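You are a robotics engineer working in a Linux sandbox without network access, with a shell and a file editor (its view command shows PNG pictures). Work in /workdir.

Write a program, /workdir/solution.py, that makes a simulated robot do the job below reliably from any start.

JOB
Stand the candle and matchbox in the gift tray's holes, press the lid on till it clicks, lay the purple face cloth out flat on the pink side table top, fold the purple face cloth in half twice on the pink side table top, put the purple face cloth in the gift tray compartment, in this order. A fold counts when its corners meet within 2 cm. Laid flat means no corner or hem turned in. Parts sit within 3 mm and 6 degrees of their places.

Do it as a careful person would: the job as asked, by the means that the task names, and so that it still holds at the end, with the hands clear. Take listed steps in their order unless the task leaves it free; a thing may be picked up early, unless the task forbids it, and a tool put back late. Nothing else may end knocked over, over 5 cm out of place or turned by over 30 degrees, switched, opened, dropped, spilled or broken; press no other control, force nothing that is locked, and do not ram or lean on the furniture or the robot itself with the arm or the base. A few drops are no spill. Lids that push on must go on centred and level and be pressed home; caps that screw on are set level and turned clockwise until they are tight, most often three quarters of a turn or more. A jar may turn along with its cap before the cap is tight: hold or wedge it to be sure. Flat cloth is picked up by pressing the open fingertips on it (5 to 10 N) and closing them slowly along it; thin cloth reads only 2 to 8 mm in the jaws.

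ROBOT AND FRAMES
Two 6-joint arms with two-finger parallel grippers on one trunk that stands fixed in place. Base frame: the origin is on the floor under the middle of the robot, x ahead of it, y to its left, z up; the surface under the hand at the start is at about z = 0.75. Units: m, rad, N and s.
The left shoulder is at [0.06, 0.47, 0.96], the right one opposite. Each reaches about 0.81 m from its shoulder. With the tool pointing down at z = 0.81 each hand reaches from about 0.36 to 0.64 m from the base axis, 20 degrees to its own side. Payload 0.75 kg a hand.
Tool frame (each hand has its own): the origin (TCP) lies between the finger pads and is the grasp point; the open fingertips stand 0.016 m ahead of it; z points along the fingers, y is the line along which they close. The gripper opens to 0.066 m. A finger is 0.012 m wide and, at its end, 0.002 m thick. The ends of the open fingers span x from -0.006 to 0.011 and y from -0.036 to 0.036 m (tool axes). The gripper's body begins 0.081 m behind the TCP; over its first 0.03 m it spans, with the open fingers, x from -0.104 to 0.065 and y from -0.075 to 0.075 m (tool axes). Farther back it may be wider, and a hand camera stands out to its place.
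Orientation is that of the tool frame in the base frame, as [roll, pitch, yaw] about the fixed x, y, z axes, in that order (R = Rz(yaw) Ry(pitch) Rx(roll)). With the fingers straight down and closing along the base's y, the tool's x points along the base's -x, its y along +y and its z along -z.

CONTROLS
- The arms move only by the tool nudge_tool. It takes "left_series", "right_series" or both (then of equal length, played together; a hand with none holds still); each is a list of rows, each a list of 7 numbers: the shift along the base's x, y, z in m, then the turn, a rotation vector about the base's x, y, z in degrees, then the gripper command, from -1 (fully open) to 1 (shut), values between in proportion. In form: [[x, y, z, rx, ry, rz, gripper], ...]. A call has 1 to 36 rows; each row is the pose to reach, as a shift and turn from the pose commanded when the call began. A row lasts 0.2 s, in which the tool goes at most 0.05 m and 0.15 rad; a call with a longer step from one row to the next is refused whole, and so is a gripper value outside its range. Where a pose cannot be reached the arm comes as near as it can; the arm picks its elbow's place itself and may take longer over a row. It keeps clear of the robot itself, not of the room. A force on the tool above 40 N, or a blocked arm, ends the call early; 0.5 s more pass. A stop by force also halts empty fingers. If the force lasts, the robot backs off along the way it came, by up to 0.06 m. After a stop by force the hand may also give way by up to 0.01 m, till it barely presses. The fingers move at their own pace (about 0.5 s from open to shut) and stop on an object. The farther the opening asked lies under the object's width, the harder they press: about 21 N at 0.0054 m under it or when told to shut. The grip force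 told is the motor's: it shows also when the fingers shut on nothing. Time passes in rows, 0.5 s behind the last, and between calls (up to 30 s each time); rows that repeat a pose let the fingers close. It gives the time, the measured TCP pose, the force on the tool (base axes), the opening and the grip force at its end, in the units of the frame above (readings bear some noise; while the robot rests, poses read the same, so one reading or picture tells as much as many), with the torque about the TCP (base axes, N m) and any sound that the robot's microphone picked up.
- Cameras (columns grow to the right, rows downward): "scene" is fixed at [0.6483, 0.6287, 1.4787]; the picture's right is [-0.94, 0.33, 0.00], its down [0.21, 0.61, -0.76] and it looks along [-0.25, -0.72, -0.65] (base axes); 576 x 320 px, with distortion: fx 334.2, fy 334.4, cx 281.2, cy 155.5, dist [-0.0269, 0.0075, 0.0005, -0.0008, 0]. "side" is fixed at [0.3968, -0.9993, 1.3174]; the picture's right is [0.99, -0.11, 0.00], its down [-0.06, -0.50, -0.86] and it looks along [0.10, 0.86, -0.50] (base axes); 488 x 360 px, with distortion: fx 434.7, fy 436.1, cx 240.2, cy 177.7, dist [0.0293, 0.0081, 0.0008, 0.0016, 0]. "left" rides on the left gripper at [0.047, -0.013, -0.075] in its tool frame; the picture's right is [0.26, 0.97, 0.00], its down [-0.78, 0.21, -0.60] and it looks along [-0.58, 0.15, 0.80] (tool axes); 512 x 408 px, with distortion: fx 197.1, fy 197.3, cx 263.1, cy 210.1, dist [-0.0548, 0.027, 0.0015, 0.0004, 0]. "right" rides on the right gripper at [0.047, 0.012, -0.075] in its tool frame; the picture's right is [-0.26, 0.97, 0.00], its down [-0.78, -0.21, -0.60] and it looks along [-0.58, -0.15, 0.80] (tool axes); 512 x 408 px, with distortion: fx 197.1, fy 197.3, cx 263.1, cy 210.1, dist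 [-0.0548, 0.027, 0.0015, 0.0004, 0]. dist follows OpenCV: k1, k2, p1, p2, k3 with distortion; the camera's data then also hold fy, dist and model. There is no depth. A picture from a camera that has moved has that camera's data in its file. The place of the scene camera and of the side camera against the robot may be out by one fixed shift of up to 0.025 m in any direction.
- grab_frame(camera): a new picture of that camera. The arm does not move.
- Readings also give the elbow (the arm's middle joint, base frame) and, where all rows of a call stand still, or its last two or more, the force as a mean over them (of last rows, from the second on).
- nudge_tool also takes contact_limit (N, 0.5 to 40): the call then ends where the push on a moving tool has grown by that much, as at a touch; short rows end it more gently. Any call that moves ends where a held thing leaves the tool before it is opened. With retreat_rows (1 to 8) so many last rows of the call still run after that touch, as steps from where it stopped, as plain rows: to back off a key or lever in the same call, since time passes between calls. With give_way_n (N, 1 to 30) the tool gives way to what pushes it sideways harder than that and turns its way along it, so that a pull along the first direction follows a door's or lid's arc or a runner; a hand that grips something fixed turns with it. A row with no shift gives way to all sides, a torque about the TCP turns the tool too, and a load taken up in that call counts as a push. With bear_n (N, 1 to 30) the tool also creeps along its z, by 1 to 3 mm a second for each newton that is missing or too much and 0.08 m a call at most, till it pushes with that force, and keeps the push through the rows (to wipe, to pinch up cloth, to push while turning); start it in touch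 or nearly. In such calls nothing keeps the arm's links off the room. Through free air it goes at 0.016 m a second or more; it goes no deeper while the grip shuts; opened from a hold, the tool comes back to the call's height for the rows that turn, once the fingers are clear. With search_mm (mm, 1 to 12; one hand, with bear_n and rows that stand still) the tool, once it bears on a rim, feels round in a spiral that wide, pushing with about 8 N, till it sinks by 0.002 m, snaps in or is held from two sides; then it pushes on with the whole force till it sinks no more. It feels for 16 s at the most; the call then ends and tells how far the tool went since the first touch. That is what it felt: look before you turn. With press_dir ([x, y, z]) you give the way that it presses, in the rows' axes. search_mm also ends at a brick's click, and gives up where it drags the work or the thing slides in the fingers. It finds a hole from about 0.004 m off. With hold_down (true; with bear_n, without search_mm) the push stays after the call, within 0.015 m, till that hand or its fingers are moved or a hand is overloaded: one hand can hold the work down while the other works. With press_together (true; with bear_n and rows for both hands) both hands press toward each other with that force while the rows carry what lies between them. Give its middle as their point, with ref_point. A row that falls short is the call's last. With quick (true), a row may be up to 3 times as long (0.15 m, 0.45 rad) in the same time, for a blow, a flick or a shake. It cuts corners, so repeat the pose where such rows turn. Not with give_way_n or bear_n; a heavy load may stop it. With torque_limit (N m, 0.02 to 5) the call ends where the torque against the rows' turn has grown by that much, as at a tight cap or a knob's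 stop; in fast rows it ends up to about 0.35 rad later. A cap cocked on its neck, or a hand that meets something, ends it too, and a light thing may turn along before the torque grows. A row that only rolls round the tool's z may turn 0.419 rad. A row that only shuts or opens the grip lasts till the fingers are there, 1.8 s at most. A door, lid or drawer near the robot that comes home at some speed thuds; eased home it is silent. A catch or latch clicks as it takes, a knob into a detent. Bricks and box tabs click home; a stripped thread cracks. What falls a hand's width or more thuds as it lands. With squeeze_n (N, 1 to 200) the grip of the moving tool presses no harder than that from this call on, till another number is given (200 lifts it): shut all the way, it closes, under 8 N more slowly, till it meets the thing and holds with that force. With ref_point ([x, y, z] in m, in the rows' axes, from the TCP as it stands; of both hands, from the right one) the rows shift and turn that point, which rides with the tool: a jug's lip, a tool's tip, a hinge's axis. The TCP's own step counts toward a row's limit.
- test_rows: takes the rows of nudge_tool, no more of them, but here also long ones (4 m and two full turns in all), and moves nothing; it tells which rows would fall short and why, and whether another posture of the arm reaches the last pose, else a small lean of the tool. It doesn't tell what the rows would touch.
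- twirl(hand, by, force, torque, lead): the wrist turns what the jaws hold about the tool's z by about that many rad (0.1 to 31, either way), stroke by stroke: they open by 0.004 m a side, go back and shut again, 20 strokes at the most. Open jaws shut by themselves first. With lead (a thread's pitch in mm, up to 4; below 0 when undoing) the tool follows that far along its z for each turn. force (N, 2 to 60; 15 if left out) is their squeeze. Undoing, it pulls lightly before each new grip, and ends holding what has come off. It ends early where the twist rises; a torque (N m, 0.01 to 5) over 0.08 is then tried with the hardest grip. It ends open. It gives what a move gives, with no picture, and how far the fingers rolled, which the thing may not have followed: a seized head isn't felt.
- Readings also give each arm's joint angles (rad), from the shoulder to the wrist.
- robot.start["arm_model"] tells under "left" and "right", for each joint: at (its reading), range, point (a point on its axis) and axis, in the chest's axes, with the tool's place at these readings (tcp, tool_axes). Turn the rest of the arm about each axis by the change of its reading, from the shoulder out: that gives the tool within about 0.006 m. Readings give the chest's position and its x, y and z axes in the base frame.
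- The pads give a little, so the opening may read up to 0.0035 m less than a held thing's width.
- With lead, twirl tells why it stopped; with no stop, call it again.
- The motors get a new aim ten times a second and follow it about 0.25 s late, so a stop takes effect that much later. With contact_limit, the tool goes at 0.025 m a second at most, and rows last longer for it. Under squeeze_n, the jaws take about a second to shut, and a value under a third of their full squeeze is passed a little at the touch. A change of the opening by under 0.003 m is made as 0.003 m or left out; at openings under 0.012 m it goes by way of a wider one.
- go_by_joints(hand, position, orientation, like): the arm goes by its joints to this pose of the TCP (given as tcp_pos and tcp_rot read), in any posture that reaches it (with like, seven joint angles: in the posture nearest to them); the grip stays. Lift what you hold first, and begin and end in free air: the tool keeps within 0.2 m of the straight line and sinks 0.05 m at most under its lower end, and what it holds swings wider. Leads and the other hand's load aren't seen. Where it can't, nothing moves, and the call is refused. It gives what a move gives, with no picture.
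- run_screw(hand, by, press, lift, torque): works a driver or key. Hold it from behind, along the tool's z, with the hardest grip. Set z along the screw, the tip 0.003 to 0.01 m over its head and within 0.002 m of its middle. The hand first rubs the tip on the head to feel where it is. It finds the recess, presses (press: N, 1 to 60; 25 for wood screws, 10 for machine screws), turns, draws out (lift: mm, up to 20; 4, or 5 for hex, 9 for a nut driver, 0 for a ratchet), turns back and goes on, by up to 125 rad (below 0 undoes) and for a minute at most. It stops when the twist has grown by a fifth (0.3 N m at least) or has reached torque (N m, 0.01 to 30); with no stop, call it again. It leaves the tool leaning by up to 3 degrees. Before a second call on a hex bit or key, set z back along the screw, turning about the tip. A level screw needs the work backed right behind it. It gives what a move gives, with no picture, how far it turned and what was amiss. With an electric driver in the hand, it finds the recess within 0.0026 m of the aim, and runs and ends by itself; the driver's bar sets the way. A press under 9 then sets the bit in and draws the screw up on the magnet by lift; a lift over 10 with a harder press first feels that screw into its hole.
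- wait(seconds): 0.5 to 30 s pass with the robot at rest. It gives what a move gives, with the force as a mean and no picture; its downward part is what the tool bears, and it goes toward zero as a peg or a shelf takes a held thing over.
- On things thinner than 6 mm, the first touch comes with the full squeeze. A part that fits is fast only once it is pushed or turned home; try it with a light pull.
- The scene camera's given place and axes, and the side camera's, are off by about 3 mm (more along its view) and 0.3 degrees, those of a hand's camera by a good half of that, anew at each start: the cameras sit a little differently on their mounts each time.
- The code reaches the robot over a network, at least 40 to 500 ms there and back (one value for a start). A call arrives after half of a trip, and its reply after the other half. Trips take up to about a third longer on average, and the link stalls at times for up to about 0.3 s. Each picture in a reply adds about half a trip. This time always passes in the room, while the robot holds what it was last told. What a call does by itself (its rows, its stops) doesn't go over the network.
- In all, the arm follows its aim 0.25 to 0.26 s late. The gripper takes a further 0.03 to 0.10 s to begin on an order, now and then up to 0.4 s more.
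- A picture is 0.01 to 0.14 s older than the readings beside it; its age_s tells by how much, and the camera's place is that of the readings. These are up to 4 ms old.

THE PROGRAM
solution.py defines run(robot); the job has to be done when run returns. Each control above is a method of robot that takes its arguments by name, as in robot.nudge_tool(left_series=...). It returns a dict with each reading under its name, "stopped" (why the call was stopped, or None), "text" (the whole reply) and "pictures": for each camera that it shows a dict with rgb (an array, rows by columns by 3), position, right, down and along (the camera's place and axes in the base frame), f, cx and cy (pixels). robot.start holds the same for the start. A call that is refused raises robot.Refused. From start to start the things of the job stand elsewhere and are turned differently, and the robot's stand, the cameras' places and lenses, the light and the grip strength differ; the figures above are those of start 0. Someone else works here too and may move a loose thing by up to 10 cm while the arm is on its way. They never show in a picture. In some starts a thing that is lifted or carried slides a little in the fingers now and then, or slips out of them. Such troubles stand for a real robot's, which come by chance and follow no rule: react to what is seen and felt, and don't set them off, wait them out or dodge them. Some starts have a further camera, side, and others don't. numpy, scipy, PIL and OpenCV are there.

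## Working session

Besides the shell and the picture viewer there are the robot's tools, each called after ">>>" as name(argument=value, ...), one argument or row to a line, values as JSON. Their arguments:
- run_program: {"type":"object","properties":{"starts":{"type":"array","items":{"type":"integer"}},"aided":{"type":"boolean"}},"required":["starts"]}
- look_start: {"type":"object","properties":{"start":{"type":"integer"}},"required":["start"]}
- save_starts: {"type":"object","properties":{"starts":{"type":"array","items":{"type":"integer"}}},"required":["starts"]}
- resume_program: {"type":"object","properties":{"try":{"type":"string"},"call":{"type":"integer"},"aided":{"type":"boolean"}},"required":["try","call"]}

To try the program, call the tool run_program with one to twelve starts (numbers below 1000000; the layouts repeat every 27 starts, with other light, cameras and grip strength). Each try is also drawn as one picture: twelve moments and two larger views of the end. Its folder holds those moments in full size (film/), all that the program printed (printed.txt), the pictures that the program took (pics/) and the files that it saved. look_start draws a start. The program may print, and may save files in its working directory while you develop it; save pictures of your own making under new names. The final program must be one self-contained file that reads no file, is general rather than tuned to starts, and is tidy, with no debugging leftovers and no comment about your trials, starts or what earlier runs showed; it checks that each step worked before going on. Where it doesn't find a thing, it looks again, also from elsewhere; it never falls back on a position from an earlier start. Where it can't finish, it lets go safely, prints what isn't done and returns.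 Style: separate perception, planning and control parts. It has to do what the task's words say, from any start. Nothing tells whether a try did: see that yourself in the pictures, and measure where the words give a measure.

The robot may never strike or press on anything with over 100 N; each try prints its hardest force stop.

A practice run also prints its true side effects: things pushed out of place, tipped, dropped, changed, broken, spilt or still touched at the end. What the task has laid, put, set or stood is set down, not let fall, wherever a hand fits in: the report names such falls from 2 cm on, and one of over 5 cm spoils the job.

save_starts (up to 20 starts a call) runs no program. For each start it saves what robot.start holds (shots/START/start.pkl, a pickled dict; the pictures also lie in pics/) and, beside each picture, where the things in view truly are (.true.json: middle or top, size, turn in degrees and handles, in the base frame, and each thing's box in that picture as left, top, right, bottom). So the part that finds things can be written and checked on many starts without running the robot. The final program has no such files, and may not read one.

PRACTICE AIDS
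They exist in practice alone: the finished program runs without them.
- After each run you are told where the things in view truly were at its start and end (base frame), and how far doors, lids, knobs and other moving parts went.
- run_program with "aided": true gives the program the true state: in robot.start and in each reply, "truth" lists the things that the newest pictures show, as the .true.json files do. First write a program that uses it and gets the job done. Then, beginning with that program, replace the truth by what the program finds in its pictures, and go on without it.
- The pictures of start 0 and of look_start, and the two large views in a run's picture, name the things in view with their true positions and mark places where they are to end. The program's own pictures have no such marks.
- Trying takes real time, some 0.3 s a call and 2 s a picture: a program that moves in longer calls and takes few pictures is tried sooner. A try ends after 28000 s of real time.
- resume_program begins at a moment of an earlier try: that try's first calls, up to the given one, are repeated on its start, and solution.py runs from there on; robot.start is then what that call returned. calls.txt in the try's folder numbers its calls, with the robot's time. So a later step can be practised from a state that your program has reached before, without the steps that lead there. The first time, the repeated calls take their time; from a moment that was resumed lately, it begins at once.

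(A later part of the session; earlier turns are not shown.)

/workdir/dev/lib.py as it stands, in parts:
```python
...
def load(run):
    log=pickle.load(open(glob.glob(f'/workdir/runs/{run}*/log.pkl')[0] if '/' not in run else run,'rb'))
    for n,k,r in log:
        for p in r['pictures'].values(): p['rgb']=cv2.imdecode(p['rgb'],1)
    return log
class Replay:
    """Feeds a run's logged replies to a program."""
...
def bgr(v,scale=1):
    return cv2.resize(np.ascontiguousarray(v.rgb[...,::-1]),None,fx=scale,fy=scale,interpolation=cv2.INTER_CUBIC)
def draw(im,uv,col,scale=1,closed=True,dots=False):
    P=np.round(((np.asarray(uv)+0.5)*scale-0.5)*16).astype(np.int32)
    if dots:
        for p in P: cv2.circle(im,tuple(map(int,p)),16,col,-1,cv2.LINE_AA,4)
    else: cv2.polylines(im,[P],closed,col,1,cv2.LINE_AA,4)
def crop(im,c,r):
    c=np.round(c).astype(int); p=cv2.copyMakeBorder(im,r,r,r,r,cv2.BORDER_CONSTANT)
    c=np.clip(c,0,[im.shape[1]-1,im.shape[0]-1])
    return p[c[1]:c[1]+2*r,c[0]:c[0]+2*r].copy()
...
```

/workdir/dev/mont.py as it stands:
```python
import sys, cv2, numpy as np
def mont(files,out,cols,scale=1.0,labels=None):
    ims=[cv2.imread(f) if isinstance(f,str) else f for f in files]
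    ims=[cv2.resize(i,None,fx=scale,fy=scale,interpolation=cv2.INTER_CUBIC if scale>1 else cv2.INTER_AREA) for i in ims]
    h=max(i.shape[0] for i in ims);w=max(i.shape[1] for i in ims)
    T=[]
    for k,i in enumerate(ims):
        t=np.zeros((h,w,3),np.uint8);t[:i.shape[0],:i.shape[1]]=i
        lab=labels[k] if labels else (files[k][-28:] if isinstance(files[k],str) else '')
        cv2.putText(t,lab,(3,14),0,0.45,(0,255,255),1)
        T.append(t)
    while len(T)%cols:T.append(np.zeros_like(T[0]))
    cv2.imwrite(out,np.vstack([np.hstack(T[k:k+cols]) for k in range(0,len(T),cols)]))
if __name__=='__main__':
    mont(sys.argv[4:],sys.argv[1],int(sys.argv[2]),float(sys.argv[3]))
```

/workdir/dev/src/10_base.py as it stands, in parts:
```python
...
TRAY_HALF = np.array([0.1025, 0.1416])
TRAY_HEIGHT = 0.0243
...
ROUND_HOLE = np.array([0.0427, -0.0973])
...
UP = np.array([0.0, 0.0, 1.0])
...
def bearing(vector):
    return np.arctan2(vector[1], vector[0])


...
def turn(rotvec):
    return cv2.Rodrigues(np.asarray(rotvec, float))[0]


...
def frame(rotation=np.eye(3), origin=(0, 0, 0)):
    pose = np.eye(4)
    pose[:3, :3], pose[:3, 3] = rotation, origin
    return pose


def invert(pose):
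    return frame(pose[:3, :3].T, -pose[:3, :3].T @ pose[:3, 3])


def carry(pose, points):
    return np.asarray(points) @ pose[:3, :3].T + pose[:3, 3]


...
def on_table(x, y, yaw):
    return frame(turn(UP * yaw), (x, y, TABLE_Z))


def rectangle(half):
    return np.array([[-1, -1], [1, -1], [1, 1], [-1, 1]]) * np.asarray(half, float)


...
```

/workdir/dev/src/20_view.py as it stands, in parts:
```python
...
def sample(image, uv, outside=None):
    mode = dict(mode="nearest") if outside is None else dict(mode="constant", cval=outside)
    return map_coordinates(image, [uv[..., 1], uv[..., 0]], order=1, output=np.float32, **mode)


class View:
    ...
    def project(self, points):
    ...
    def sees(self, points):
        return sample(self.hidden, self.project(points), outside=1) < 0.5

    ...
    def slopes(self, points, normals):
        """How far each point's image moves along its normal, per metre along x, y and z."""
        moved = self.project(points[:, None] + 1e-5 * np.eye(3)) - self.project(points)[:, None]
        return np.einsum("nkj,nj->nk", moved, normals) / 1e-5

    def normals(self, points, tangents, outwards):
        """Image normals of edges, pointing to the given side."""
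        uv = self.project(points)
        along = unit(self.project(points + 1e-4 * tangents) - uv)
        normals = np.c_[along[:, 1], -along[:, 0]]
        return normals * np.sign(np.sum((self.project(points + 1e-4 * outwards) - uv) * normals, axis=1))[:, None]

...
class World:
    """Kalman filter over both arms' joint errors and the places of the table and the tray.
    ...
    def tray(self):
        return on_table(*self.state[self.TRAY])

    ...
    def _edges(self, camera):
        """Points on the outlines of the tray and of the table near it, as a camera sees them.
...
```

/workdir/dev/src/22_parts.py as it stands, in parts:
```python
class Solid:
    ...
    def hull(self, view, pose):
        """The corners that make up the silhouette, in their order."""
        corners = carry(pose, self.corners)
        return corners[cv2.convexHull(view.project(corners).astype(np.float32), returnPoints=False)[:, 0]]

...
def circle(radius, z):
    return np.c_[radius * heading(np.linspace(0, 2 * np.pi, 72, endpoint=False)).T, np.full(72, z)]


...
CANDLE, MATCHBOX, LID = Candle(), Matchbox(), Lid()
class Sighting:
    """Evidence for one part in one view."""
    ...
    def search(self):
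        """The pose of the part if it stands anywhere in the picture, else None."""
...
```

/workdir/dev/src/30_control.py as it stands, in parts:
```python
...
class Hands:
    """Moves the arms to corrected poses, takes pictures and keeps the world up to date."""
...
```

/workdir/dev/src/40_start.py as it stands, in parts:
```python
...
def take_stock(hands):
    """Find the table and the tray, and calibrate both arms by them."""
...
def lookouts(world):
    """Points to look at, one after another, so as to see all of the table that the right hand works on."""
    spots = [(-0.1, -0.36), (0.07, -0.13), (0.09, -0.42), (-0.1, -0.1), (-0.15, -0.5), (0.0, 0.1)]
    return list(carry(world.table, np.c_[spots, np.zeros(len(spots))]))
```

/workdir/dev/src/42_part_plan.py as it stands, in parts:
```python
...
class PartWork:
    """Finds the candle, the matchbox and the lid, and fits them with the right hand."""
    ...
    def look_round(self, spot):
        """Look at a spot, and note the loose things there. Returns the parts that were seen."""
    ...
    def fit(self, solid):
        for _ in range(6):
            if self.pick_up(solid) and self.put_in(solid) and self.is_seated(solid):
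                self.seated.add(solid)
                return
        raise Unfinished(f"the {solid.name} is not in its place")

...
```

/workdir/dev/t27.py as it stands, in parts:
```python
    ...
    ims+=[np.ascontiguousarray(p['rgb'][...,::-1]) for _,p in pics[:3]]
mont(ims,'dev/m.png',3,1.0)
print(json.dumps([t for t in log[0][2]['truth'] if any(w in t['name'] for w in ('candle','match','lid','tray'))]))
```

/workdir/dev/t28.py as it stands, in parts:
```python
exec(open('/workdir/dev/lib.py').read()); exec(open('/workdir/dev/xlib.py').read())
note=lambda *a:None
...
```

```bash
cd /workdir; for s in 1 9 22; do echo == $s; grep -vE '^  #' runs/022_start$s/trace.txt | head -40 | cut -c1-170 | grep -v '^  '; done
```

```text
== 1
TRACK matchbox score 0.84 share 0.85 tray 0.98 ('[1.9,0.1,-0,0,-0,-28.8]', 'est-true', '[0,5.8,0.5]', 'tilt', 0.0, 0)
TRACK lid score 0.95 share 1.00 tray 0.98 ('[-0.1,0.5,-0,0,-0,-0]', 'est-true', '[0.3,5.1,-0]', 'tilt', 0.0, 0)
TRACK candle score 0.74 share 0.75 tray 0.94 ('[0.6,0.9,-0,0,-0,-0]', 'est-true', '[0.2,6.7,-0]', 'tilt', 0.0, 0)
TRACK matchbox score 0.82 share 0.84 tray 0.97 ('[2.1,0.1,-0,0,-0,-55.9]', 'est-true', '[0.1,6.3,0.5]', 'tilt', 0.0, 0)
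TRACK lid score 0.94 share 1.00 tray 0.97 ('[-0.2,0.4,-0,0,-0,-0]', 'est-true', '[0.4,5.3,-0]', 'tilt', 0.0, 0)
TRACK candle score 0.76 share 0.78 tray 0.97 ('[0.6,0.3,-0,0,-0,-0]', 'est-true', '[-0.1,6.8,-0]', 'tilt', 0.0, 0)
GRASP candle lean 0.48 yaw 39 gap 0.066 room 0.046
TRACK candle score 0.89 share 0.76 tray 1.00 ('[2,0.1,-0,0,-0,0]', 'est-true', '[1.5,6.5,-0]', 'tilt', 0.0, 0)
SETTLED [-0.2,-1.2,0,-4,-1.6,1.9]
SETTLED [-0.2,-1.2,0,-4,-1.6,1.9]
TRACK candle score 0.91 share 0.72 tray 1.00 ('[0.5,0.7,0,0,-0,-0]', 'est-true', '[1.8,7.1,-0]', 'tilt', 0.0, 0)
SETTLED [0.7,-0.8,0.5,-3.7,-3.1,1.6]
SETTLED [0.6,0,0.1,1.9,-3.6,-2.2]
TRACK candle score 0.86 share 0.61 tray 1.00 ('[0.5,0.2,0.1,0,-0,0]', 'est-true', '[2.2,7.2,0.1]', 'tilt', 0.0, 0)
SETTLED [0.9,-0.3,-0.1,0.6,-3.4,-1.8]
TRACK candle score 0.84 share 0.55 tray 1.00 ('[0.7,1.4,0.1,0,-0,0]', 'est-true', '[1.8,7.7,0.2]', 'tilt', 0.0, 0)
R pick_up candle True call 22 [135,232,26] 0 149.0
TRACK candle score 0.78 share 0.43 tray 1.00 None
SETTLED [2.2,-0.3,1.4,-0.2,-1.9,-0.5]
TRACK candle score 0.79 share 0.52 tray 1.00 ('[-1.2,-0.8,0.4,-7.9,-11.6,-0]', 'est-true', '[1.5,-0.6,1.9]', 'tilt', 0.7, 0)
SETTLED [-1.8,-0.4,-1.4,-0.1,6.8,-7.9]
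FOOT 14.9 [-1.4,-2.1]
FOOT 14.9 [-1.4,-2.1]
FOOT 6.7 [-1.6,-0.5]
R put_in candle True call 37 [0,-1,31] 0 136.0
TRACK candle score 0.67 share 0.43 tray 0.96 None
R is_seated candle False call 38 [0,-1,31] 0 136.0
TRACK matchbox score 0.88 share 0.93 tray 0.93 ('[0.4,-2.1,-0,-0,-0,-29]', 'est-true', '[-3.5,-0.8,0.5]', 'tilt', 0.0, 0)
TRACK candle score 0.59 share 0.51 tray 0.93 ('[1.9,0.8,0,0,0,-0]', 'est-true', '[-4.7,0.7,19.3]', 'tilt', 0.0, 0)
GRASP candle lean 0.00 yaw 26 gap 0.066 room 0.029
TRACK candle score 0.50 share 0.17 tray 1.00 None
R pick_up candle False call 43 [0,-1,31] 0 136.0
TRACK matchbox score 0.86 share 1.00 tray 0.98 ('[0.3,-1.3,-0,-0,-0,-34.6]', 'est-true', '[-2.8,-0.5,0.5]', 'tilt', 0.0, 0)
TRACK lid score 0.66 share 1.00 tray 0.98 ('[-1.4,-0.2,-0,0,0,0]', 'est-true', '[-3.9,1,-0]', 'tilt', 0.0, 0)
TRACK candle score 0.56 share 0.47 tray 0.98 ('[1,0.3,0,0,0,0]', 'est-true', '[-4.9,0.4,19.3]', 'tilt', 0.0, 0)
GRASP candle lean 0.00 yaw 26 gap 0.066 room 0.029
TRACK candle score 0.49 share 0.20 tray 0.97 None
R pick_up candle False call 48 [0,-1,31] 0 136.0
TRACK matchbox score 0.85 share 1.00 tray 0.93 ('[1.4,-2.1,-0,-0,-0,-35.5]', 'est-true', '[-2.7,-0.5,0.5]', 'tilt', 0.0, 0)
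TRACK lid score 0.70 share 1.00 tray 0.93 ('[-1,0.2,-0,0,0,0]', 'est-true', '[-3.6,1.1,-0]', 'tilt', 0.0, 0)
== 9
TRACK lid score 0.88 share 1.00 tray 0.93 ('[1.2,0.6,-0,-0,0,0]', 'est-true', '[0.8,6,-0]', 'tilt', 0.0, 0)
TRACK matchbox score 0.73 share 0.71 tray 0.98 ('[0.9,-1,-0,-0,-0,111]', 'est-true', '[-0.9,5.2,0.5]', 'tilt', 0.0, 0)
TRACK lid score 0.91 share 0.95 tray 0.98 ('[1,-0.1,-0,0,0,-0]', 'est-true', '[0.5,4.6,-0]', 'tilt', 0.0, 0)
TRACK candle score 0.80 share 0.94 tray 0.98 ('[0.5,-1.2,0,0,-0,-0]', 'est-true', '[-0.9,5.5,0]', 'tilt', 0.0, 0)
TRACK matchbox score 0.79 share 0.76 tray 0.96 ('[-1.7,-1.2,-0,0,-0,-91.9]', 'est-true', '[-0.7,5.6,0.5]', 'tilt', 0.0, 0)
TRACK lid score 0.90 share 0.97 tray 0.96 ('[1,-0.1,-0,0,0,0]', 'est-true', '[0.7,4.8,-0]', 'tilt', 0.0, 0)
TRACK candle score 0.82 share 0.90 tray 0.96 ('[-0.1,-0.1,0,0,-0,0]', 'est-true', '[-0.7,5.5,0]', 'tilt', 0.0, 0)
GRASP candle lean 0.09 yaw 32 gap 0.066 room 0.033
TRACK candle score 0.94 share 0.90 tray 0.96 ('[0.4,0.5,0,0,-0,-0]', 'est-true', '[-0.8,5.6,0]', 'tilt', 0.0, 0)
SETTLED [1.6,-1.5,0.3,1.6,-2.5,-10.8]
SETTLED [-2.8,0.1,-1.2,-0.9,12.5,5.8]
TRACK candle score 0.94 share 0.83 tray 1.00 ('[0.1,0.2,0.1,0,-0,0]', 'est-true', '[-0.8,5.6,0.1]', 'tilt', 0.0, 0)
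SETTLED [-0.6,0.3,0.5,2.5,3.9,7.7]
SETTLED [-1,-0.6,1.5,-6.3,4.1,-7.5]
TRACK candle score 0.93 share 0.81 tray 1.00 ('[0,0.5,0.1,0,-0,0]', 'est-true', '[-0.8,6,0.2]', 'tilt', 0.0, 0)
SETTLED [2.2,0.9,1.7,5.1,-11,0.2]
TRACK candle score 0.90 share 0.78 tray 1.00 ('[0.1,0.8,0.1,0,-0,-0]', 'est-true', '[-0.7,5.8,0.3]', 'tilt', 0.0, 0)
R pick_up candle True call 29 [117,122,26] 0 -129.0
TRACK candle score 0.72 share 0.62 tray 1.00 ('[-1,-0.4,1,-8,7.9,-0]', 'est-true', '[-0.6,0.3,2]', 'tilt', 0.1, 1)
SETTLED [1.8,-0.5,0.1,6,-8.1,-3.8]
TRACK candle score 0.70 share 0.64 tray 1.00 ('[-0.4,0,0.2,0.4,8.3,0]', 'est-true', '[-1.5,0.1,2.7]', 'tilt', 1.1, 0)
SETTLED [-1.3,-1.1,-0.7,1.8,4.3,0.4]
FOOT 25.1 [3.1,3.8]
FOOT 25.1 [3.1,3.8]
TRACK candle score 0.68 share 0.63 tray 1.00 ('[-0.3,-0.1,0.3,2.3,6.1,-0]', 'est-true', '[-1.2,-0.4,2.7]', 'tilt', 0.7, 2)
SETTLED [0.3,-0.9,-0.1,1.4,-5.7,-2.6]
TRACK candle score 0.69 share 0.57 tray 1.00 ('[0.4,0,-0.3,-2.4,-8.9,0]', 'est-true', '[-1.4,-0.3,2]', 'tilt', 0.3, 1)
SETTLED [-0.6,0.8,-1.4,0.4,-0.5,-4.2]
FOOT 13.9 [-1.8,-0.8]
FOOT 13.9 [-1.8,-0.8]
FOOT 7.3 [-0.8,-0.3]
R put_in candle True call 54 [-1,-1,31] 0 -136.0
TRACK candle score 0.70 share 0.58 tray 0.98 ('[-4.1,-1.9,6.2,-9.6,55.6,0]', 'est-true', '[-3.4,-1.2,6.2]', 'tilt', 3.2, 0)
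R is_seated candle False call 55 [-1,-1,31] 0 -136.0
TRACK matchbox score 0.73 share 0.90 tray 0.93 ('[3.2,-0.6,0,-0,-0,-92.3]', 'est-true', '[0,0.6,0.5]', 'tilt', 0.0, 0)
TRACK lid score 0.87 share 0.94 tray 0.93 ('[0.5,-0.5,-0,0,0,-0]', 'est-true', '[0.9,-0.1,-0]', 'tilt', 0.0, 0)
TRACK candle score 0.57 share 0.53 tray 0.93 ('[1.6,0.4,0,0,0,-0]', 'est-true', '[-3.9,0.3,19.3]', 'tilt', 0.0, 0)
GRASP candle lean 0.00 yaw 26 gap 0.066 room 0.029
TRACK candle score 0.52 share 0.24 tray 0.98 None
R pick_up candle False call 60 [-1,-1,31] 0 -136.0
== 22
TRACK lid score 0.93 share 0.91 tray 1.00 ('[-0.3,-0.8,0,-0,0,0]', 'est-true', '[-0.4,2.9,0]', 'tilt', 0.0, 0)
TRACK matchbox score 0.81 share 0.99 tray 0.99 ('[1.7,-0.5,-0,-0,-0,37.7]', 'est-true', '[0.1,4.5,0.5]', 'tilt', 0.0, 0)
TRACK candle score 0.78 share 0.92 tray 0.99 ('[0.4,-1,0,0,-0,-0]', 'est-true', '[-0.5,5.3,0]', 'tilt', 0.0, 0)
TRACK lid score 0.93 share 0.93 tray 0.97 ('[-0.5,-0.7,0,-0,0,-0]', 'est-true', '[-0.5,3.2,0]', 'tilt', 0.0, 0)
TRACK matchbox score 0.79 share 1.00 tray 0.99 ('[1.9,-0.9,-0,-0,-0,38.9]', 'est-true', '[-0.1,4.7,0.5]', 'tilt', 0.0, 0)
TRACK candle score 0.78 share 0.94 tray 0.99 ('[0.3,-1.2,0,0,-0,0]', 'est-true', '[-0.8,5.4,0]', 'tilt', 0.0, 0)
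GRASP candle lean 0.15 yaw 32 gap 0.066 room 0.034
TRACK candle score 0.91 share 0.91 tray 0.98 ('[-0,-0.5,0,0,-0,0]', 'est-true', '[-0.4,5.4,0]', 'tilt', 0.0, 0)
SETTLED [0.8,-0.4,-0,-2.8,-4.1,7.2]
SETTLED [0.8,-0.4,-0,-2.8,-4.1,7.2]
TRACK candle score 0.92 share 0.85 tray 1.00 ('[-0.2,-0.5,0.1,0,-0,-0]', 'est-true', '[-0.3,5,0.1]', 'tilt', 0.0, 0)
SETTLED [0.8,-0.4,0.1,-3.4,-4.2,8]
SETTLED [3.7,2.4,5.7,17.7,-20,1.2]
TRACK candle score 0.92 share 0.81 tray 1.00 ('[0,-0,0.1,0,-0,-0]', 'est-true', '[-0.3,4.9,0.2]', 'tilt', 0.0, 0)
SETTLED [0.1,0.9,3.7,-1.2,3.9,-3.9]
TRACK candle score 0.87 share 0.78 tray 1.00 ('[-0.5,-0.8,0.1,0,-0,-0]', 'est-true', '[0.2,5.1,0.3]', 'tilt', 0.0, 0)
R pick_up candle True call 26 [118,133,26] 0 -25.0
TRACK candle score 0.75 share 0.62 tray 1.00 ('[-0.9,-0.3,0.9,1.6,9.3,0]', 'est-true', '[-1.2,-0.1,1.6]', 'tilt', 0.3, 1)
SETTLED [-0.3,0.5,0.5,-1.8,5.8,4.6]
TRACK candle score 0.71 share 0.59 tray 1.00 ('[-0,0,-0.1,-4.6,0.8,-0]', 'est-true', '[-0.9,0.2,1.7]', 'tilt', 0.3, 1)
SETTLED [-0.4,0.5,0.2,-2.9,-3.5,5.7]
FOOT 16.7 [0.1,-0.1]
FOOT 16.7 [0.1,-0.1]
FOOT 6.6 [0.8,0.2]
R put_in candle True call 41 [0,-2,31] 0 -32.0
TRACK candle score 0.67 share 0.66 tray 1.00 ('[-3.7,-2.2,5.2,-18.2,53,0]', 'est-true', '[-3.9,-0.6,5.2]', 'tilt', 3.2, 0)
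R is_seated candle False call 42 [0,-2,31] 0 -32.0
TRACK matchbox score 0.81 share 1.00 tray 0.90 ('[1.9,0,-0,0,-0,17.8]', 'est-true', '[1,1.1,0.5]', 'tilt', 0.0, 0)
TRACK lid score 0.95 share 1.00 tray 0.90 ('[0.1,0.8,-0,-0,0,0]', 'est-true', '[-2.1,2.3,-0]', 'tilt', 0.0, 0)
TRACK candle score 0.59 share 0.56 tray 0.90 ('[1.7,0.4,0,0,0,-0]', 'est-true', '[-4.6,1.9,19.3]', 'tilt', 0.0, 0)
GRASP candle lean 0.00 yaw 25 gap 0.066 room 0.030
TRACK candle score 0.50 share 0.36 tray 1.00 None
R pick_up candle False call 47 [0,-2,31] 0 -32.0
TRACK matchbox score 0.80 share 1.00 tray 0.93 ('[1.9,-0.2,-0,0,-0,32.4]', 'est-true', '[1.1,0.5,0.5]', 'tilt', 0.0, 0)
TRACK lid score 0.95 share 1.00 tray 0.93 ('[-0.1,0.8,-0,-0,0,0]', 'est-true', '[-2.3,2,-0]', 'tilt', 0.0, 0)
TRACK candle score 0.54 share 0.54 tray 0.93 ('[2.5,0.6,0,0,0,-0]', 'est-true', '[-4.8,1.4,19.3]', 'tilt', 0.0, 0)
GRASP candle lean 0.00 yaw 25 gap 0.066 room 0.029
TRACK candle score 0.49 share 0.38 tray 1.00 None
R pick_up candle False call 52 [0,-2,31] 0 -32.0
TRACK matchbox score 0.79 share 1.00 tray 0.97 ('[1.8,1.3,-0,0,-0,14.9]', 'est-true', '[1,0.2,0.5]', 'tilt', 0.0, 0)
```

```bash
cd /workdir; python3 - <<'EOF'
import pickle
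log=pickle.load(open('/workdir/runs/022_start9/log.pkl','rb'))
last={}
for i,(n,k,r) in enumerate(log):
    for t in r.get('truth',[]) or []:
        if any(w in t['name'] for w in ('tray','matchbox')):
            v=(t.get('centre',t.get('top')),t['yaw'],t['size'])
            if last.get(t['name'])!=v: print(i,t['name'],v); last[t['name']]=v
EOF
cat > dev/t29.py <<'EOF'
exec(open('/workdir/dev/lib.py').read())
log=load('022_start9'); rp=Replay(log); w=World(rp.start); hands=Hands(rp,w)
V=[]
reg=World.register
def r2(self,views,*a):
    reg(self,views,*a); V.append((rp.n,views[-1],self.tray.copy())); print(rp.n,self.state[30:]*1e3,views[-1].tray_match)
World.register=r2
try:
    take_stock(hands); pw=PartWork(hands)
    for spot in lookouts(w)[:2]: pw.look_round(spot)
    pw.fit(CANDLE)
except Exception as e: print(repr(e))
ims=[]
for n,v,T in [V[k] for k in (2,4,6,10,14,15)]:
    im=bgr(v,1.25)
    for z in (0,TRAY_HEIGHT):
        c=carry(T,np.c_[rectangle(TRAY_HALF),np.full(4,z)]); draw(im,v.project(np.concatenate([np.linspace(a,b,20) for a,b in zip(c,np.roll(c,-1,0))])),(0,255,0) if z else (255,0,0),1.25)
    draw(im,v.project(carry(T,circle(0.0285,TRAY_HEIGHT)+np.r_[ROUND_HOLE,0])),(0,0,255),1.25)
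    ims.append(im)
mont(ims,'dev/m.png',3,1)
EOF
python3 dev/t29.py
```

```text
0 teal matchbox ([0.58, -0.246, 0.768], -173.0, [0.053, 0.015, 0.037])
0 gift tray compartment ([0.412, -0.141, 0.755], -90.0, [0.19, 0.19])
0 wooden gift tray ([0.412, -0.18, 0.762], -90.0, [0.282, 0.204, 0.024])
40 gift tray compartment ([0.413, -0.14, 0.755], -90.0, [0.19, 0.19])
40 wooden gift tray ([0.413, -0.179, 0.762], -90.0, [0.282, 0.204, 0.024])
48 gift tray compartment ([0.413, -0.141, 0.755], -90.0, [0.19, 0.19])
48 wooden gift tray ([0.413, -0.18, 0.762], -90.0, [0.282, 0.204, 0.024])
50 gift tray compartment ([0.413, -0.14, 0.755], -90.0, [0.19, 0.19])
50 wooden gift tray ([0.413, -0.179, 0.762], -90.0, [0.282, 0.204, 0.024])Traceback (most recent call last):
  File "/workdir/dev/t29.py", line 1, in <module>
    exec(open('/workdir/dev/lib.py').read())
    ~~~~^^^^^^^^^^^^^^^^^^^^^^^^^^^^^^^^^^^^
  File "<string>", line 2, in <module>
  File "/workdir/dev/src/10_base.py", line 14, in <module>
    from scipy.ndimage import gaussian_filter1d, map_coordinates, maximum_filter1d
    from scipy._lib import _pep440
    from scipy._lib._testutils import PytestTester
    import shutil
    import zlib
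  File "/workdir/dev/zlib.py", line 17, in <module>
    spy(Sighting, 'track', _track)
        ^^^^^^^^
NameError: name 'Sighting' is not defined
```

View /workdir/dev/m.png

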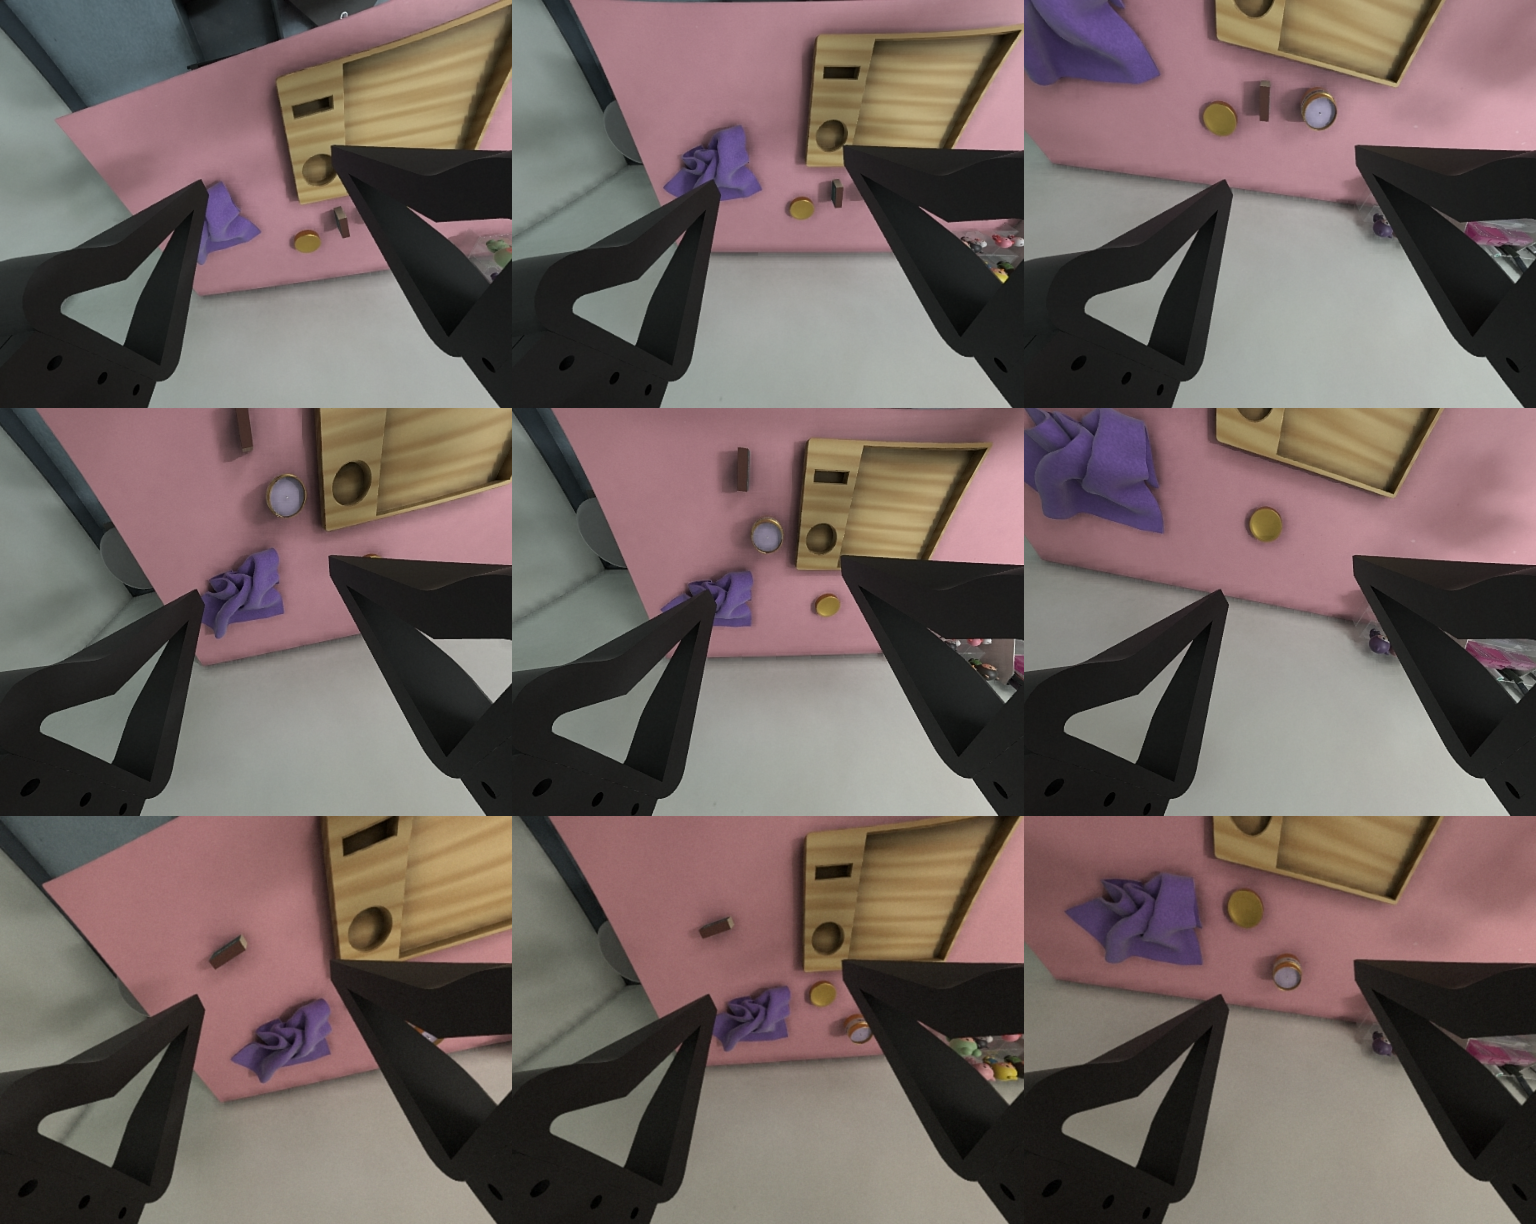

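```bash
cd /workdir; mv dev/zlib.py dev/plib.py; rm -rf dev/__pycache__/zlib*; python3 dev/t29.py
```

```text
3 [ 530.52  -56.45    2.15  410.97 -182.01   -1.18] 0.9897959183673469
3 [ 530.61  -56.42    1.91  410.97 -181.77   -1.42] 0.981651376146789
3 [ 530.46  -56.42    2.62  410.95 -181.92   -1.02] 0.9795918367346939
5 [ 530.03  -56.6     5.4   410.91 -182.39    2.14] 0.926829268292683
7 [ 529.39  -57.14    6.83  410.48 -182.94    3.94] 0.9848484848484849
9 [ 529.45  -57.03    7.1   410.54 -182.9     4.08] 0.958904109589041
11 [ 529.85  -56.6     7.67  411.03 -182.56    4.66] 0.9591836734693877
18 [ 529.95  -56.46    8.11  411.19 -182.47    5.25] 1.0
24 [ 529.98  -56.43    8.06  411.21 -182.44    5.21] 1.0
29 [ 529.99  -56.42    8.04  411.22 -182.43    5.2 ] 1.0
31 [ 529.73  -56.95    1.49  410.05 -181.7    -0.41] 1.0
35 [ 529.66  -57.04    0.49  409.86 -181.55   -1.94] 1.0
42 [ 529.68  -56.79    0.17  410.08 -181.26   -1.73] 1.0
45 [ 529.68  -56.72   -0.15  410.22 -181.11   -1.87] 1.0
55 [ 529.65  -56.77   -0.56  410.2  -180.96   -2.88] 0.9821428571428571
57 [ 530.01  -57.55   -1.76  410.2  -180.23    1.49] 0.9285714285714286
59 [ 529.75  -57.96   -2.92  409.83 -180.3    -0.49] 0.9848484848484849
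62 [ 529.85  -57.8    -3.09  409.64 -180.27    1.5 ] 0.9827586206896551
64 [ 529.69  -58.2    -3.66  409.54 -180.37   -0.52] 1.0
67 [ 529.77  -57.98   -3.62  409.42 -180.35    1.05] 0.9655172413793104
69 [ 529.66  -58.25   -4.02  409.32 -180.41   -0.88] 1.0
72 [ 529.75  -58.03   -3.97  409.16 -180.42    1.01] 0.9831932773109243
74 [ 529.6   -58.26   -4.42  409.06 -180.44   -0.58] 1.0
77 [ 529.67  -58.08   -4.37  408.98 -180.45    1.11] 0.9658119658119658
79 [ 529.53  -58.31   -4.8   408.88 -180.49   -0.6 ] 0.96875
Unfinished('the candle is not in its place')
```

View /workdir/dev/m.png

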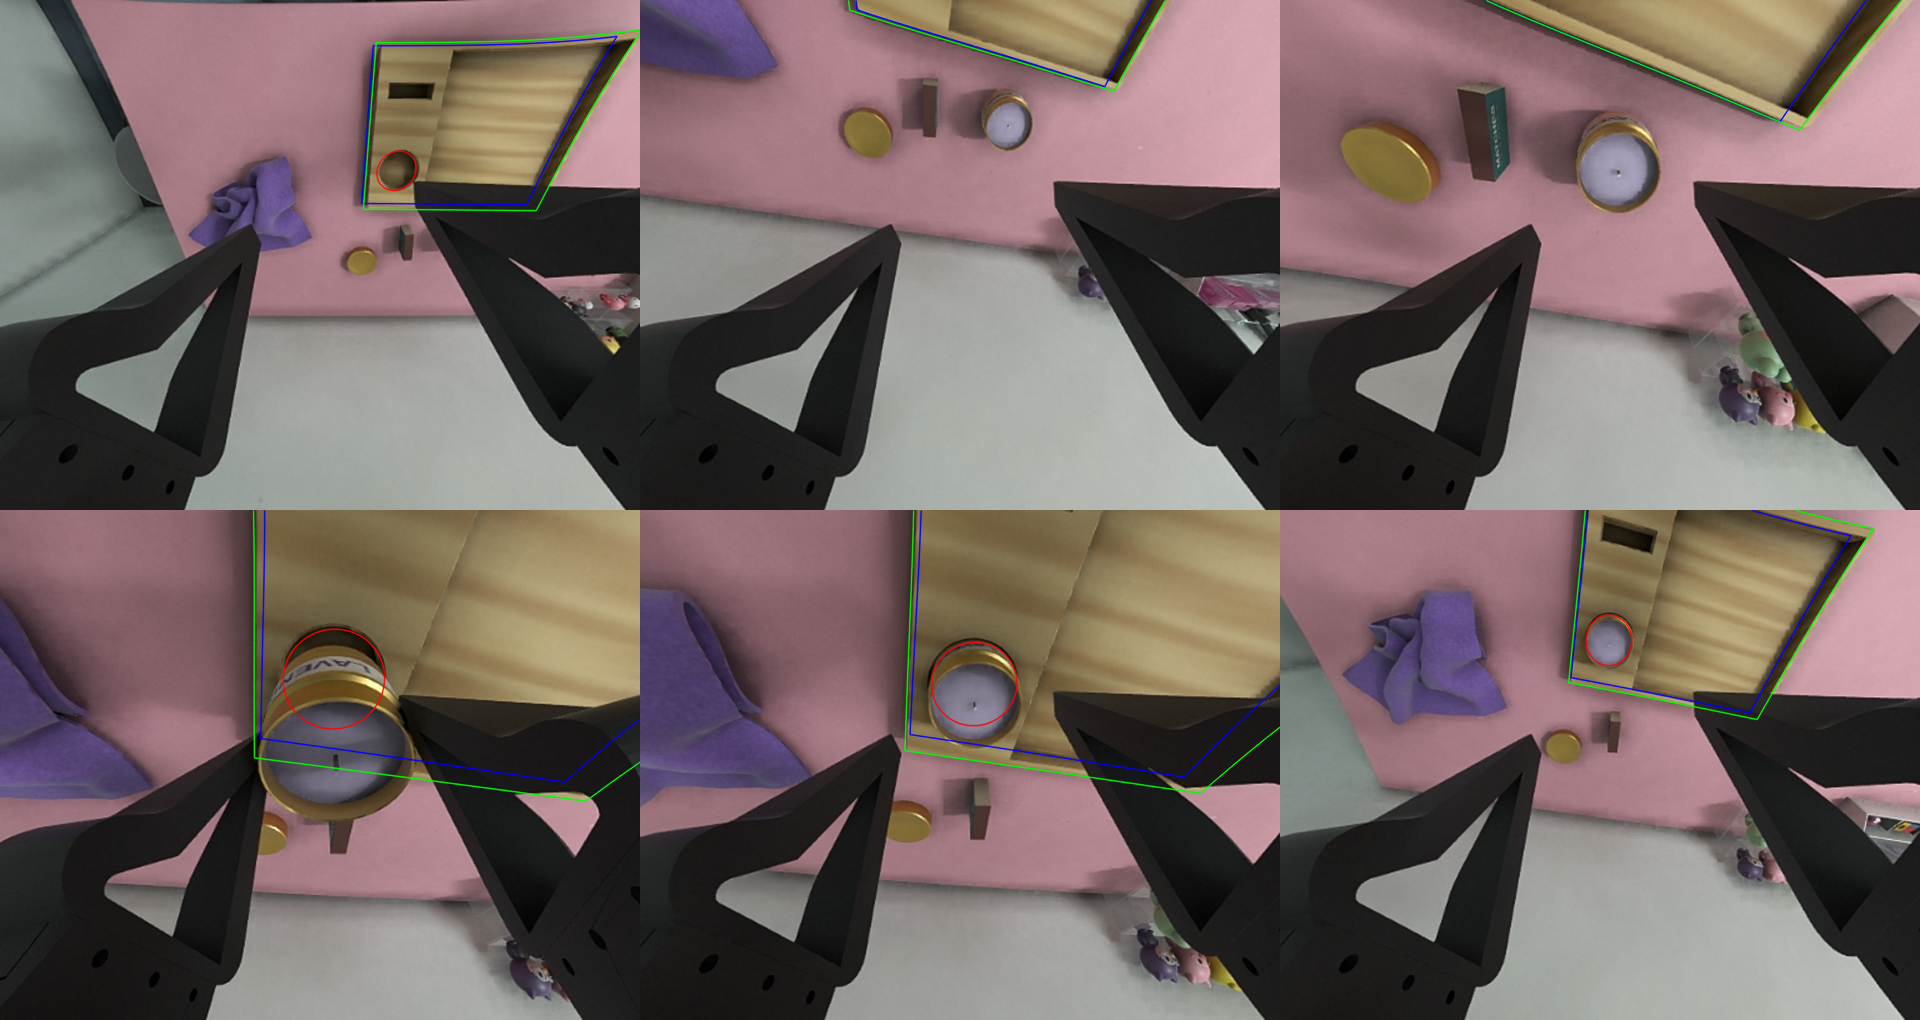

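```bash
cd /workdir; cat >> dev/t29.py <<'EOF'
ims=[]
for k in (2,4,5,6,15,16):
    n,v,T=V[k]; im=bgr(v,2)
    w.state[33:36]=[T[0,3],T[1,3],bearing(T[:,0])]
    for so,c,yaw in ((MATCHBOX,[0.58,-0.246,0.768],-173),(LID,[0.628,-0.32,0.758],0)):
        p=T@invert(on_table(0.412,-0.18,0))@frame(turn(UP*np.radians(yaw)),c)
        draw(im,v.project(so.hull(v,p)),(0,255,0),2); q=Sighting(v,so,w).search()
        if q is not None: draw(im,v.project(so.hull(v,q)),(0,0,255),2); print(n,so.name,(q[:3,3]-p[:3,3])*1e3, (q[:3,3]-c)*1e3)
    for z in (0,TRAY_HEIGHT):
        c=carry(T,np.c_[rectangle(TRAY_HALF),np.full(4,z)]); draw(im,v.project(np.concatenate([np.linspace(a,b,20) for a,b in zip(c,np.roll(c,-1,0))])),(0,255,0) if z else (255,0,0),2)
    ims.append(im[:480,150:])
mont(ims[:4],'dev/m.png',2,1)
EOF
python3 dev/t29.py | tail -12; grep -n "truth" dev/harness.py | head; python3 - <<'EOF'
import pickle
log=pickle.load(open('/workdir/runs/022_start9/log.pkl','rb'))
s=set()
for i,(n,k,r) in enumerate(log):
    for t in r.get('truth',[]) or []:
        if t['name'] not in s and 'tray' in t['name']: s.add(t['name']); print(i,t)
EOF
```

```text
79 [ 529.53  -58.31   -4.8   408.88 -180.49   -0.6 ] 0.96875
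Unfinished('the candle is not in its place')
3 matchbox [-1.01  5.03  0.5 ] [-2.14  2.95  0.5 ]
3 lid [ 0.75  5.27 -0.  ] [-0.45  3.14 -0.  ]
7 matchbox [-0.93  5.19  0.5 ] [-2.18  2.92  0.5 ]
7 lid [ 0.51  4.62 -0.01] [-0.45  2.53 -0.01]
9 matchbox [-0.71  5.57  0.5 ] [-1.9   3.36  0.5 ]
9 lid [ 0.7   4.81 -0.01] [-0.2   2.8  -0.01]
57 matchbox [-0.97 -0.41  0.5 ] [-2.67 -0.39  0.5 ]
57 lid [-0.12 -1.1  -0.  ] [-1.72 -1.   -0.  ]
59 matchbox [-0.86 -0.43  0.5 ] [-3.06 -0.82  0.5 ]
59 lid [-0.31 -1.9  -0.  ] [-2.55 -2.31 -0.  ]
9:def truth(word):
12:    t = truth(word)
19:        for t in r.get('truth', []) or []: _TRUTH[t['name']] = t
0 {'name': 'gift tray compartment', 'top': [0.412, -0.141, 0.755], 'size': [0.19, 0.19], 'yaw': -90.0}
0 {'name': 'wooden gift tray', 'centre': [0.412, -0.18, 0.762], 'size': [0.282, 0.204, 0.024], 'yaw': -90.0, 'tilt': 0, 'foot_top_z': [0.75, 0.774]}
```

View /workdir/dev/m.png

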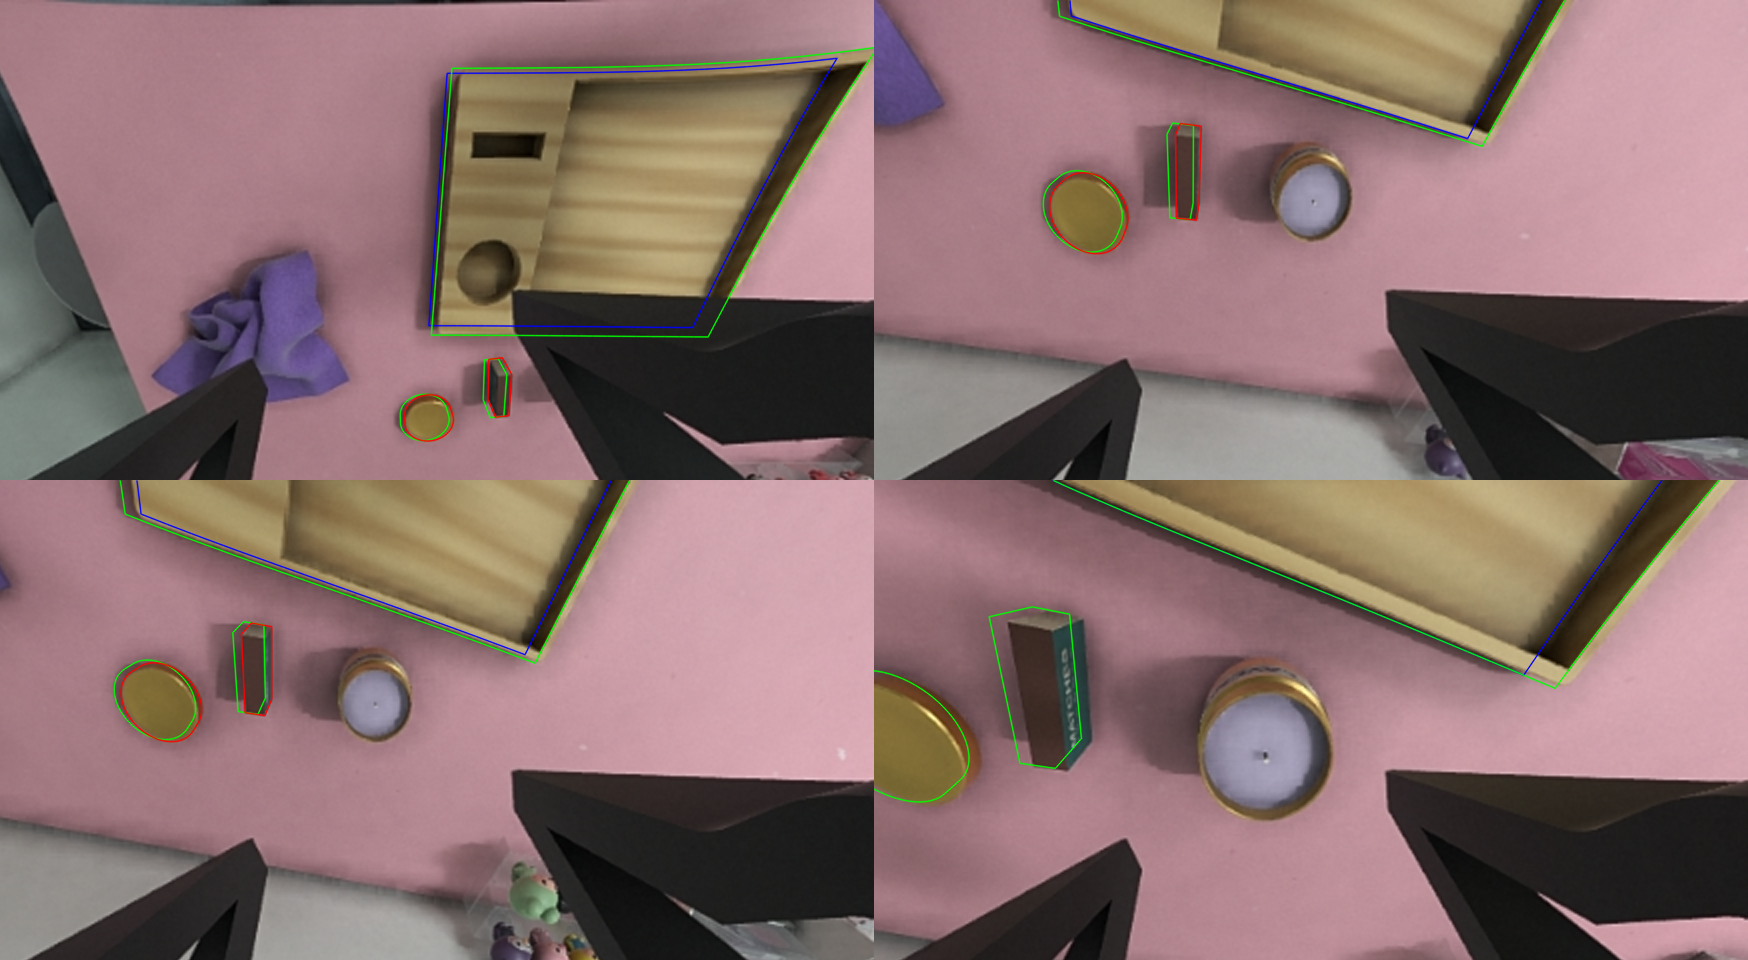

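```bash
cd /workdir; cat > dev/t30.py <<'EOF'
src=open('/workdir/dev/t29.py').read().split('ims=[]')[0].replace("print(rp.n,self.state[30:]*1e3,views[-1].tray_match)","")
exec(src)
ims=[]
for k in (2,4,15):
    n,v,T=V[k]; w.state[33:36]=[T[0,3],T[1,3],bearing(T[:,0])]
    P,Tn,O,E=w._edges(v.pose); ok=v.sees(P)
    for e in (4,5,6,7):
        s=ok&(E==e)
        if s.sum()<3: continue
        N=v.normals(P[s],Tn[s],O[s]); uv=v.project(P[s]); st=np.arange(-6,7)
        L=uv[:,None]+st[None,:,None]*N[:,None]
        print(n,'edge',e,s.sum(),'z',round(P[s][0,2]-.75,3),'mm/px',round(1e3/np.median(np.sum(v.slopes(P[s],N)*O[s],1)),2))
        print('   blue',np.round(sample(v.colour[1],L).mean(0),2)); print('   light',np.round(sample(v.colour[2],L).mean(0),2))
        im=bgr(v,8); draw(im,uv,(0,255,0),8,dots=True); ims.append(crop(im,8*uv[len(uv)//2],150))
mont(ims,'dev/m.png',4,1)
EOF
python3 dev/t30.py
```

```text
Unfinished('the candle is not in its place')
3 edge 5 14 z 0.024 mm/px 2.15
   blue [-0.37 -0.39 -0.4  -0.4  -0.34 -0.25 -0.13 -0.02  0.03  0.05  0.05  0.05  0.05]
   light [-0.02 -0.05 -0.09 -0.1  -0.08 -0.09 -0.2  -0.23 -0.21 -0.19 -0.16 -0.13 -0.09]
3 edge 6 30 z 0.024 mm/px 1.83
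   blue [-0.55 -0.54 -0.55 -0.56 -0.58 -0.48 -0.33 -0.24 -0.16 -0.07 -0.    0.03  0.04]
   light [-1.13 -1.07 -1.03 -0.99 -0.92 -0.64 -0.19  0.06  0.11  0.12  0.13  0.14  0.15]
3 edge 7 54 z 0.024 mm/px 1.02
   blue [-0.38 -0.36 -0.36 -0.35 -0.31 -0.22 -0.11 -0.02  0.02  0.03  0.04  0.04  0.04]
   light [-0.32 -0.2  -0.18 -0.18 -0.2  -0.25 -0.28 -0.28 -0.26 -0.24 -0.21 -0.17 -0.14]
7 edge 5 54 z 0.024 mm/px 1.0
   blue [-0.35 -0.35 -0.34 -0.31 -0.28 -0.2  -0.08  0.01  0.04  0.04  0.05  0.05  0.05]
   light [-0.02  0.   -0.   -0.05 -0.25 -0.55 -0.68 -0.58 -0.42 -0.32 -0.27 -0.25 -0.23]
7 edge 6 12 z 0.024 mm/px 1.47
   blue [-0.57 -0.58 -0.58 -0.58 -0.59 -0.51 -0.36 -0.28 -0.24 -0.17 -0.08 -0.    0.03]
   light [-1.39 -1.32 -1.24 -1.16 -1.06 -0.78 -0.31  0.01  0.08  0.09  0.08  0.08  0.09]
57 edge 4 32 z 0.024 mm/px 1.44
   blue [-0.38 -0.37 -0.35 -0.31 -0.26 -0.17 -0.07 -0.01  0.01  0.01  0.02  0.02  0.03]
   light [-0.38 -0.37 -0.36 -0.43 -0.65 -0.9  -0.96 -0.91 -0.83 -0.76 -0.69 -0.62 -0.56]
57 edge 5 34 z 0.024 mm/px 1.76
   blue [-0.4  -0.42 -0.41 -0.37 -0.32 -0.25 -0.15 -0.04  0.02  0.04  0.05  0.05  0.05]
   light [-0.31 -0.34 -0.27 -0.14 -0.06 -0.09 -0.18 -0.23 -0.22 -0.2  -0.17 -0.15 -0.12]
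57 edge 6 31 z 0.024 mm/px 1.76
   blue [-0.55 -0.54 -0.55 -0.57 -0.56 -0.43 -0.3  -0.23 -0.16 -0.07 -0.01  0.03  0.04]
   light [-1.2  -1.14 -1.07 -1.02 -0.89 -0.51 -0.08  0.1   0.12  0.12  0.13  0.14  0.14]
57 edge 7 15 z 0.024 mm/px 0.69
   blue [-0.35 -0.35 -0.35 -0.34 -0.31 -0.24 -0.14 -0.05  0.    0.02  0.02  0.02  0.02]
   light [-0.06 -0.05 -0.05 -0.05 -0.05 -0.08 -0.07 -0.04 -0.02 -0.02 -0.01 -0.01 -0.  ]
```

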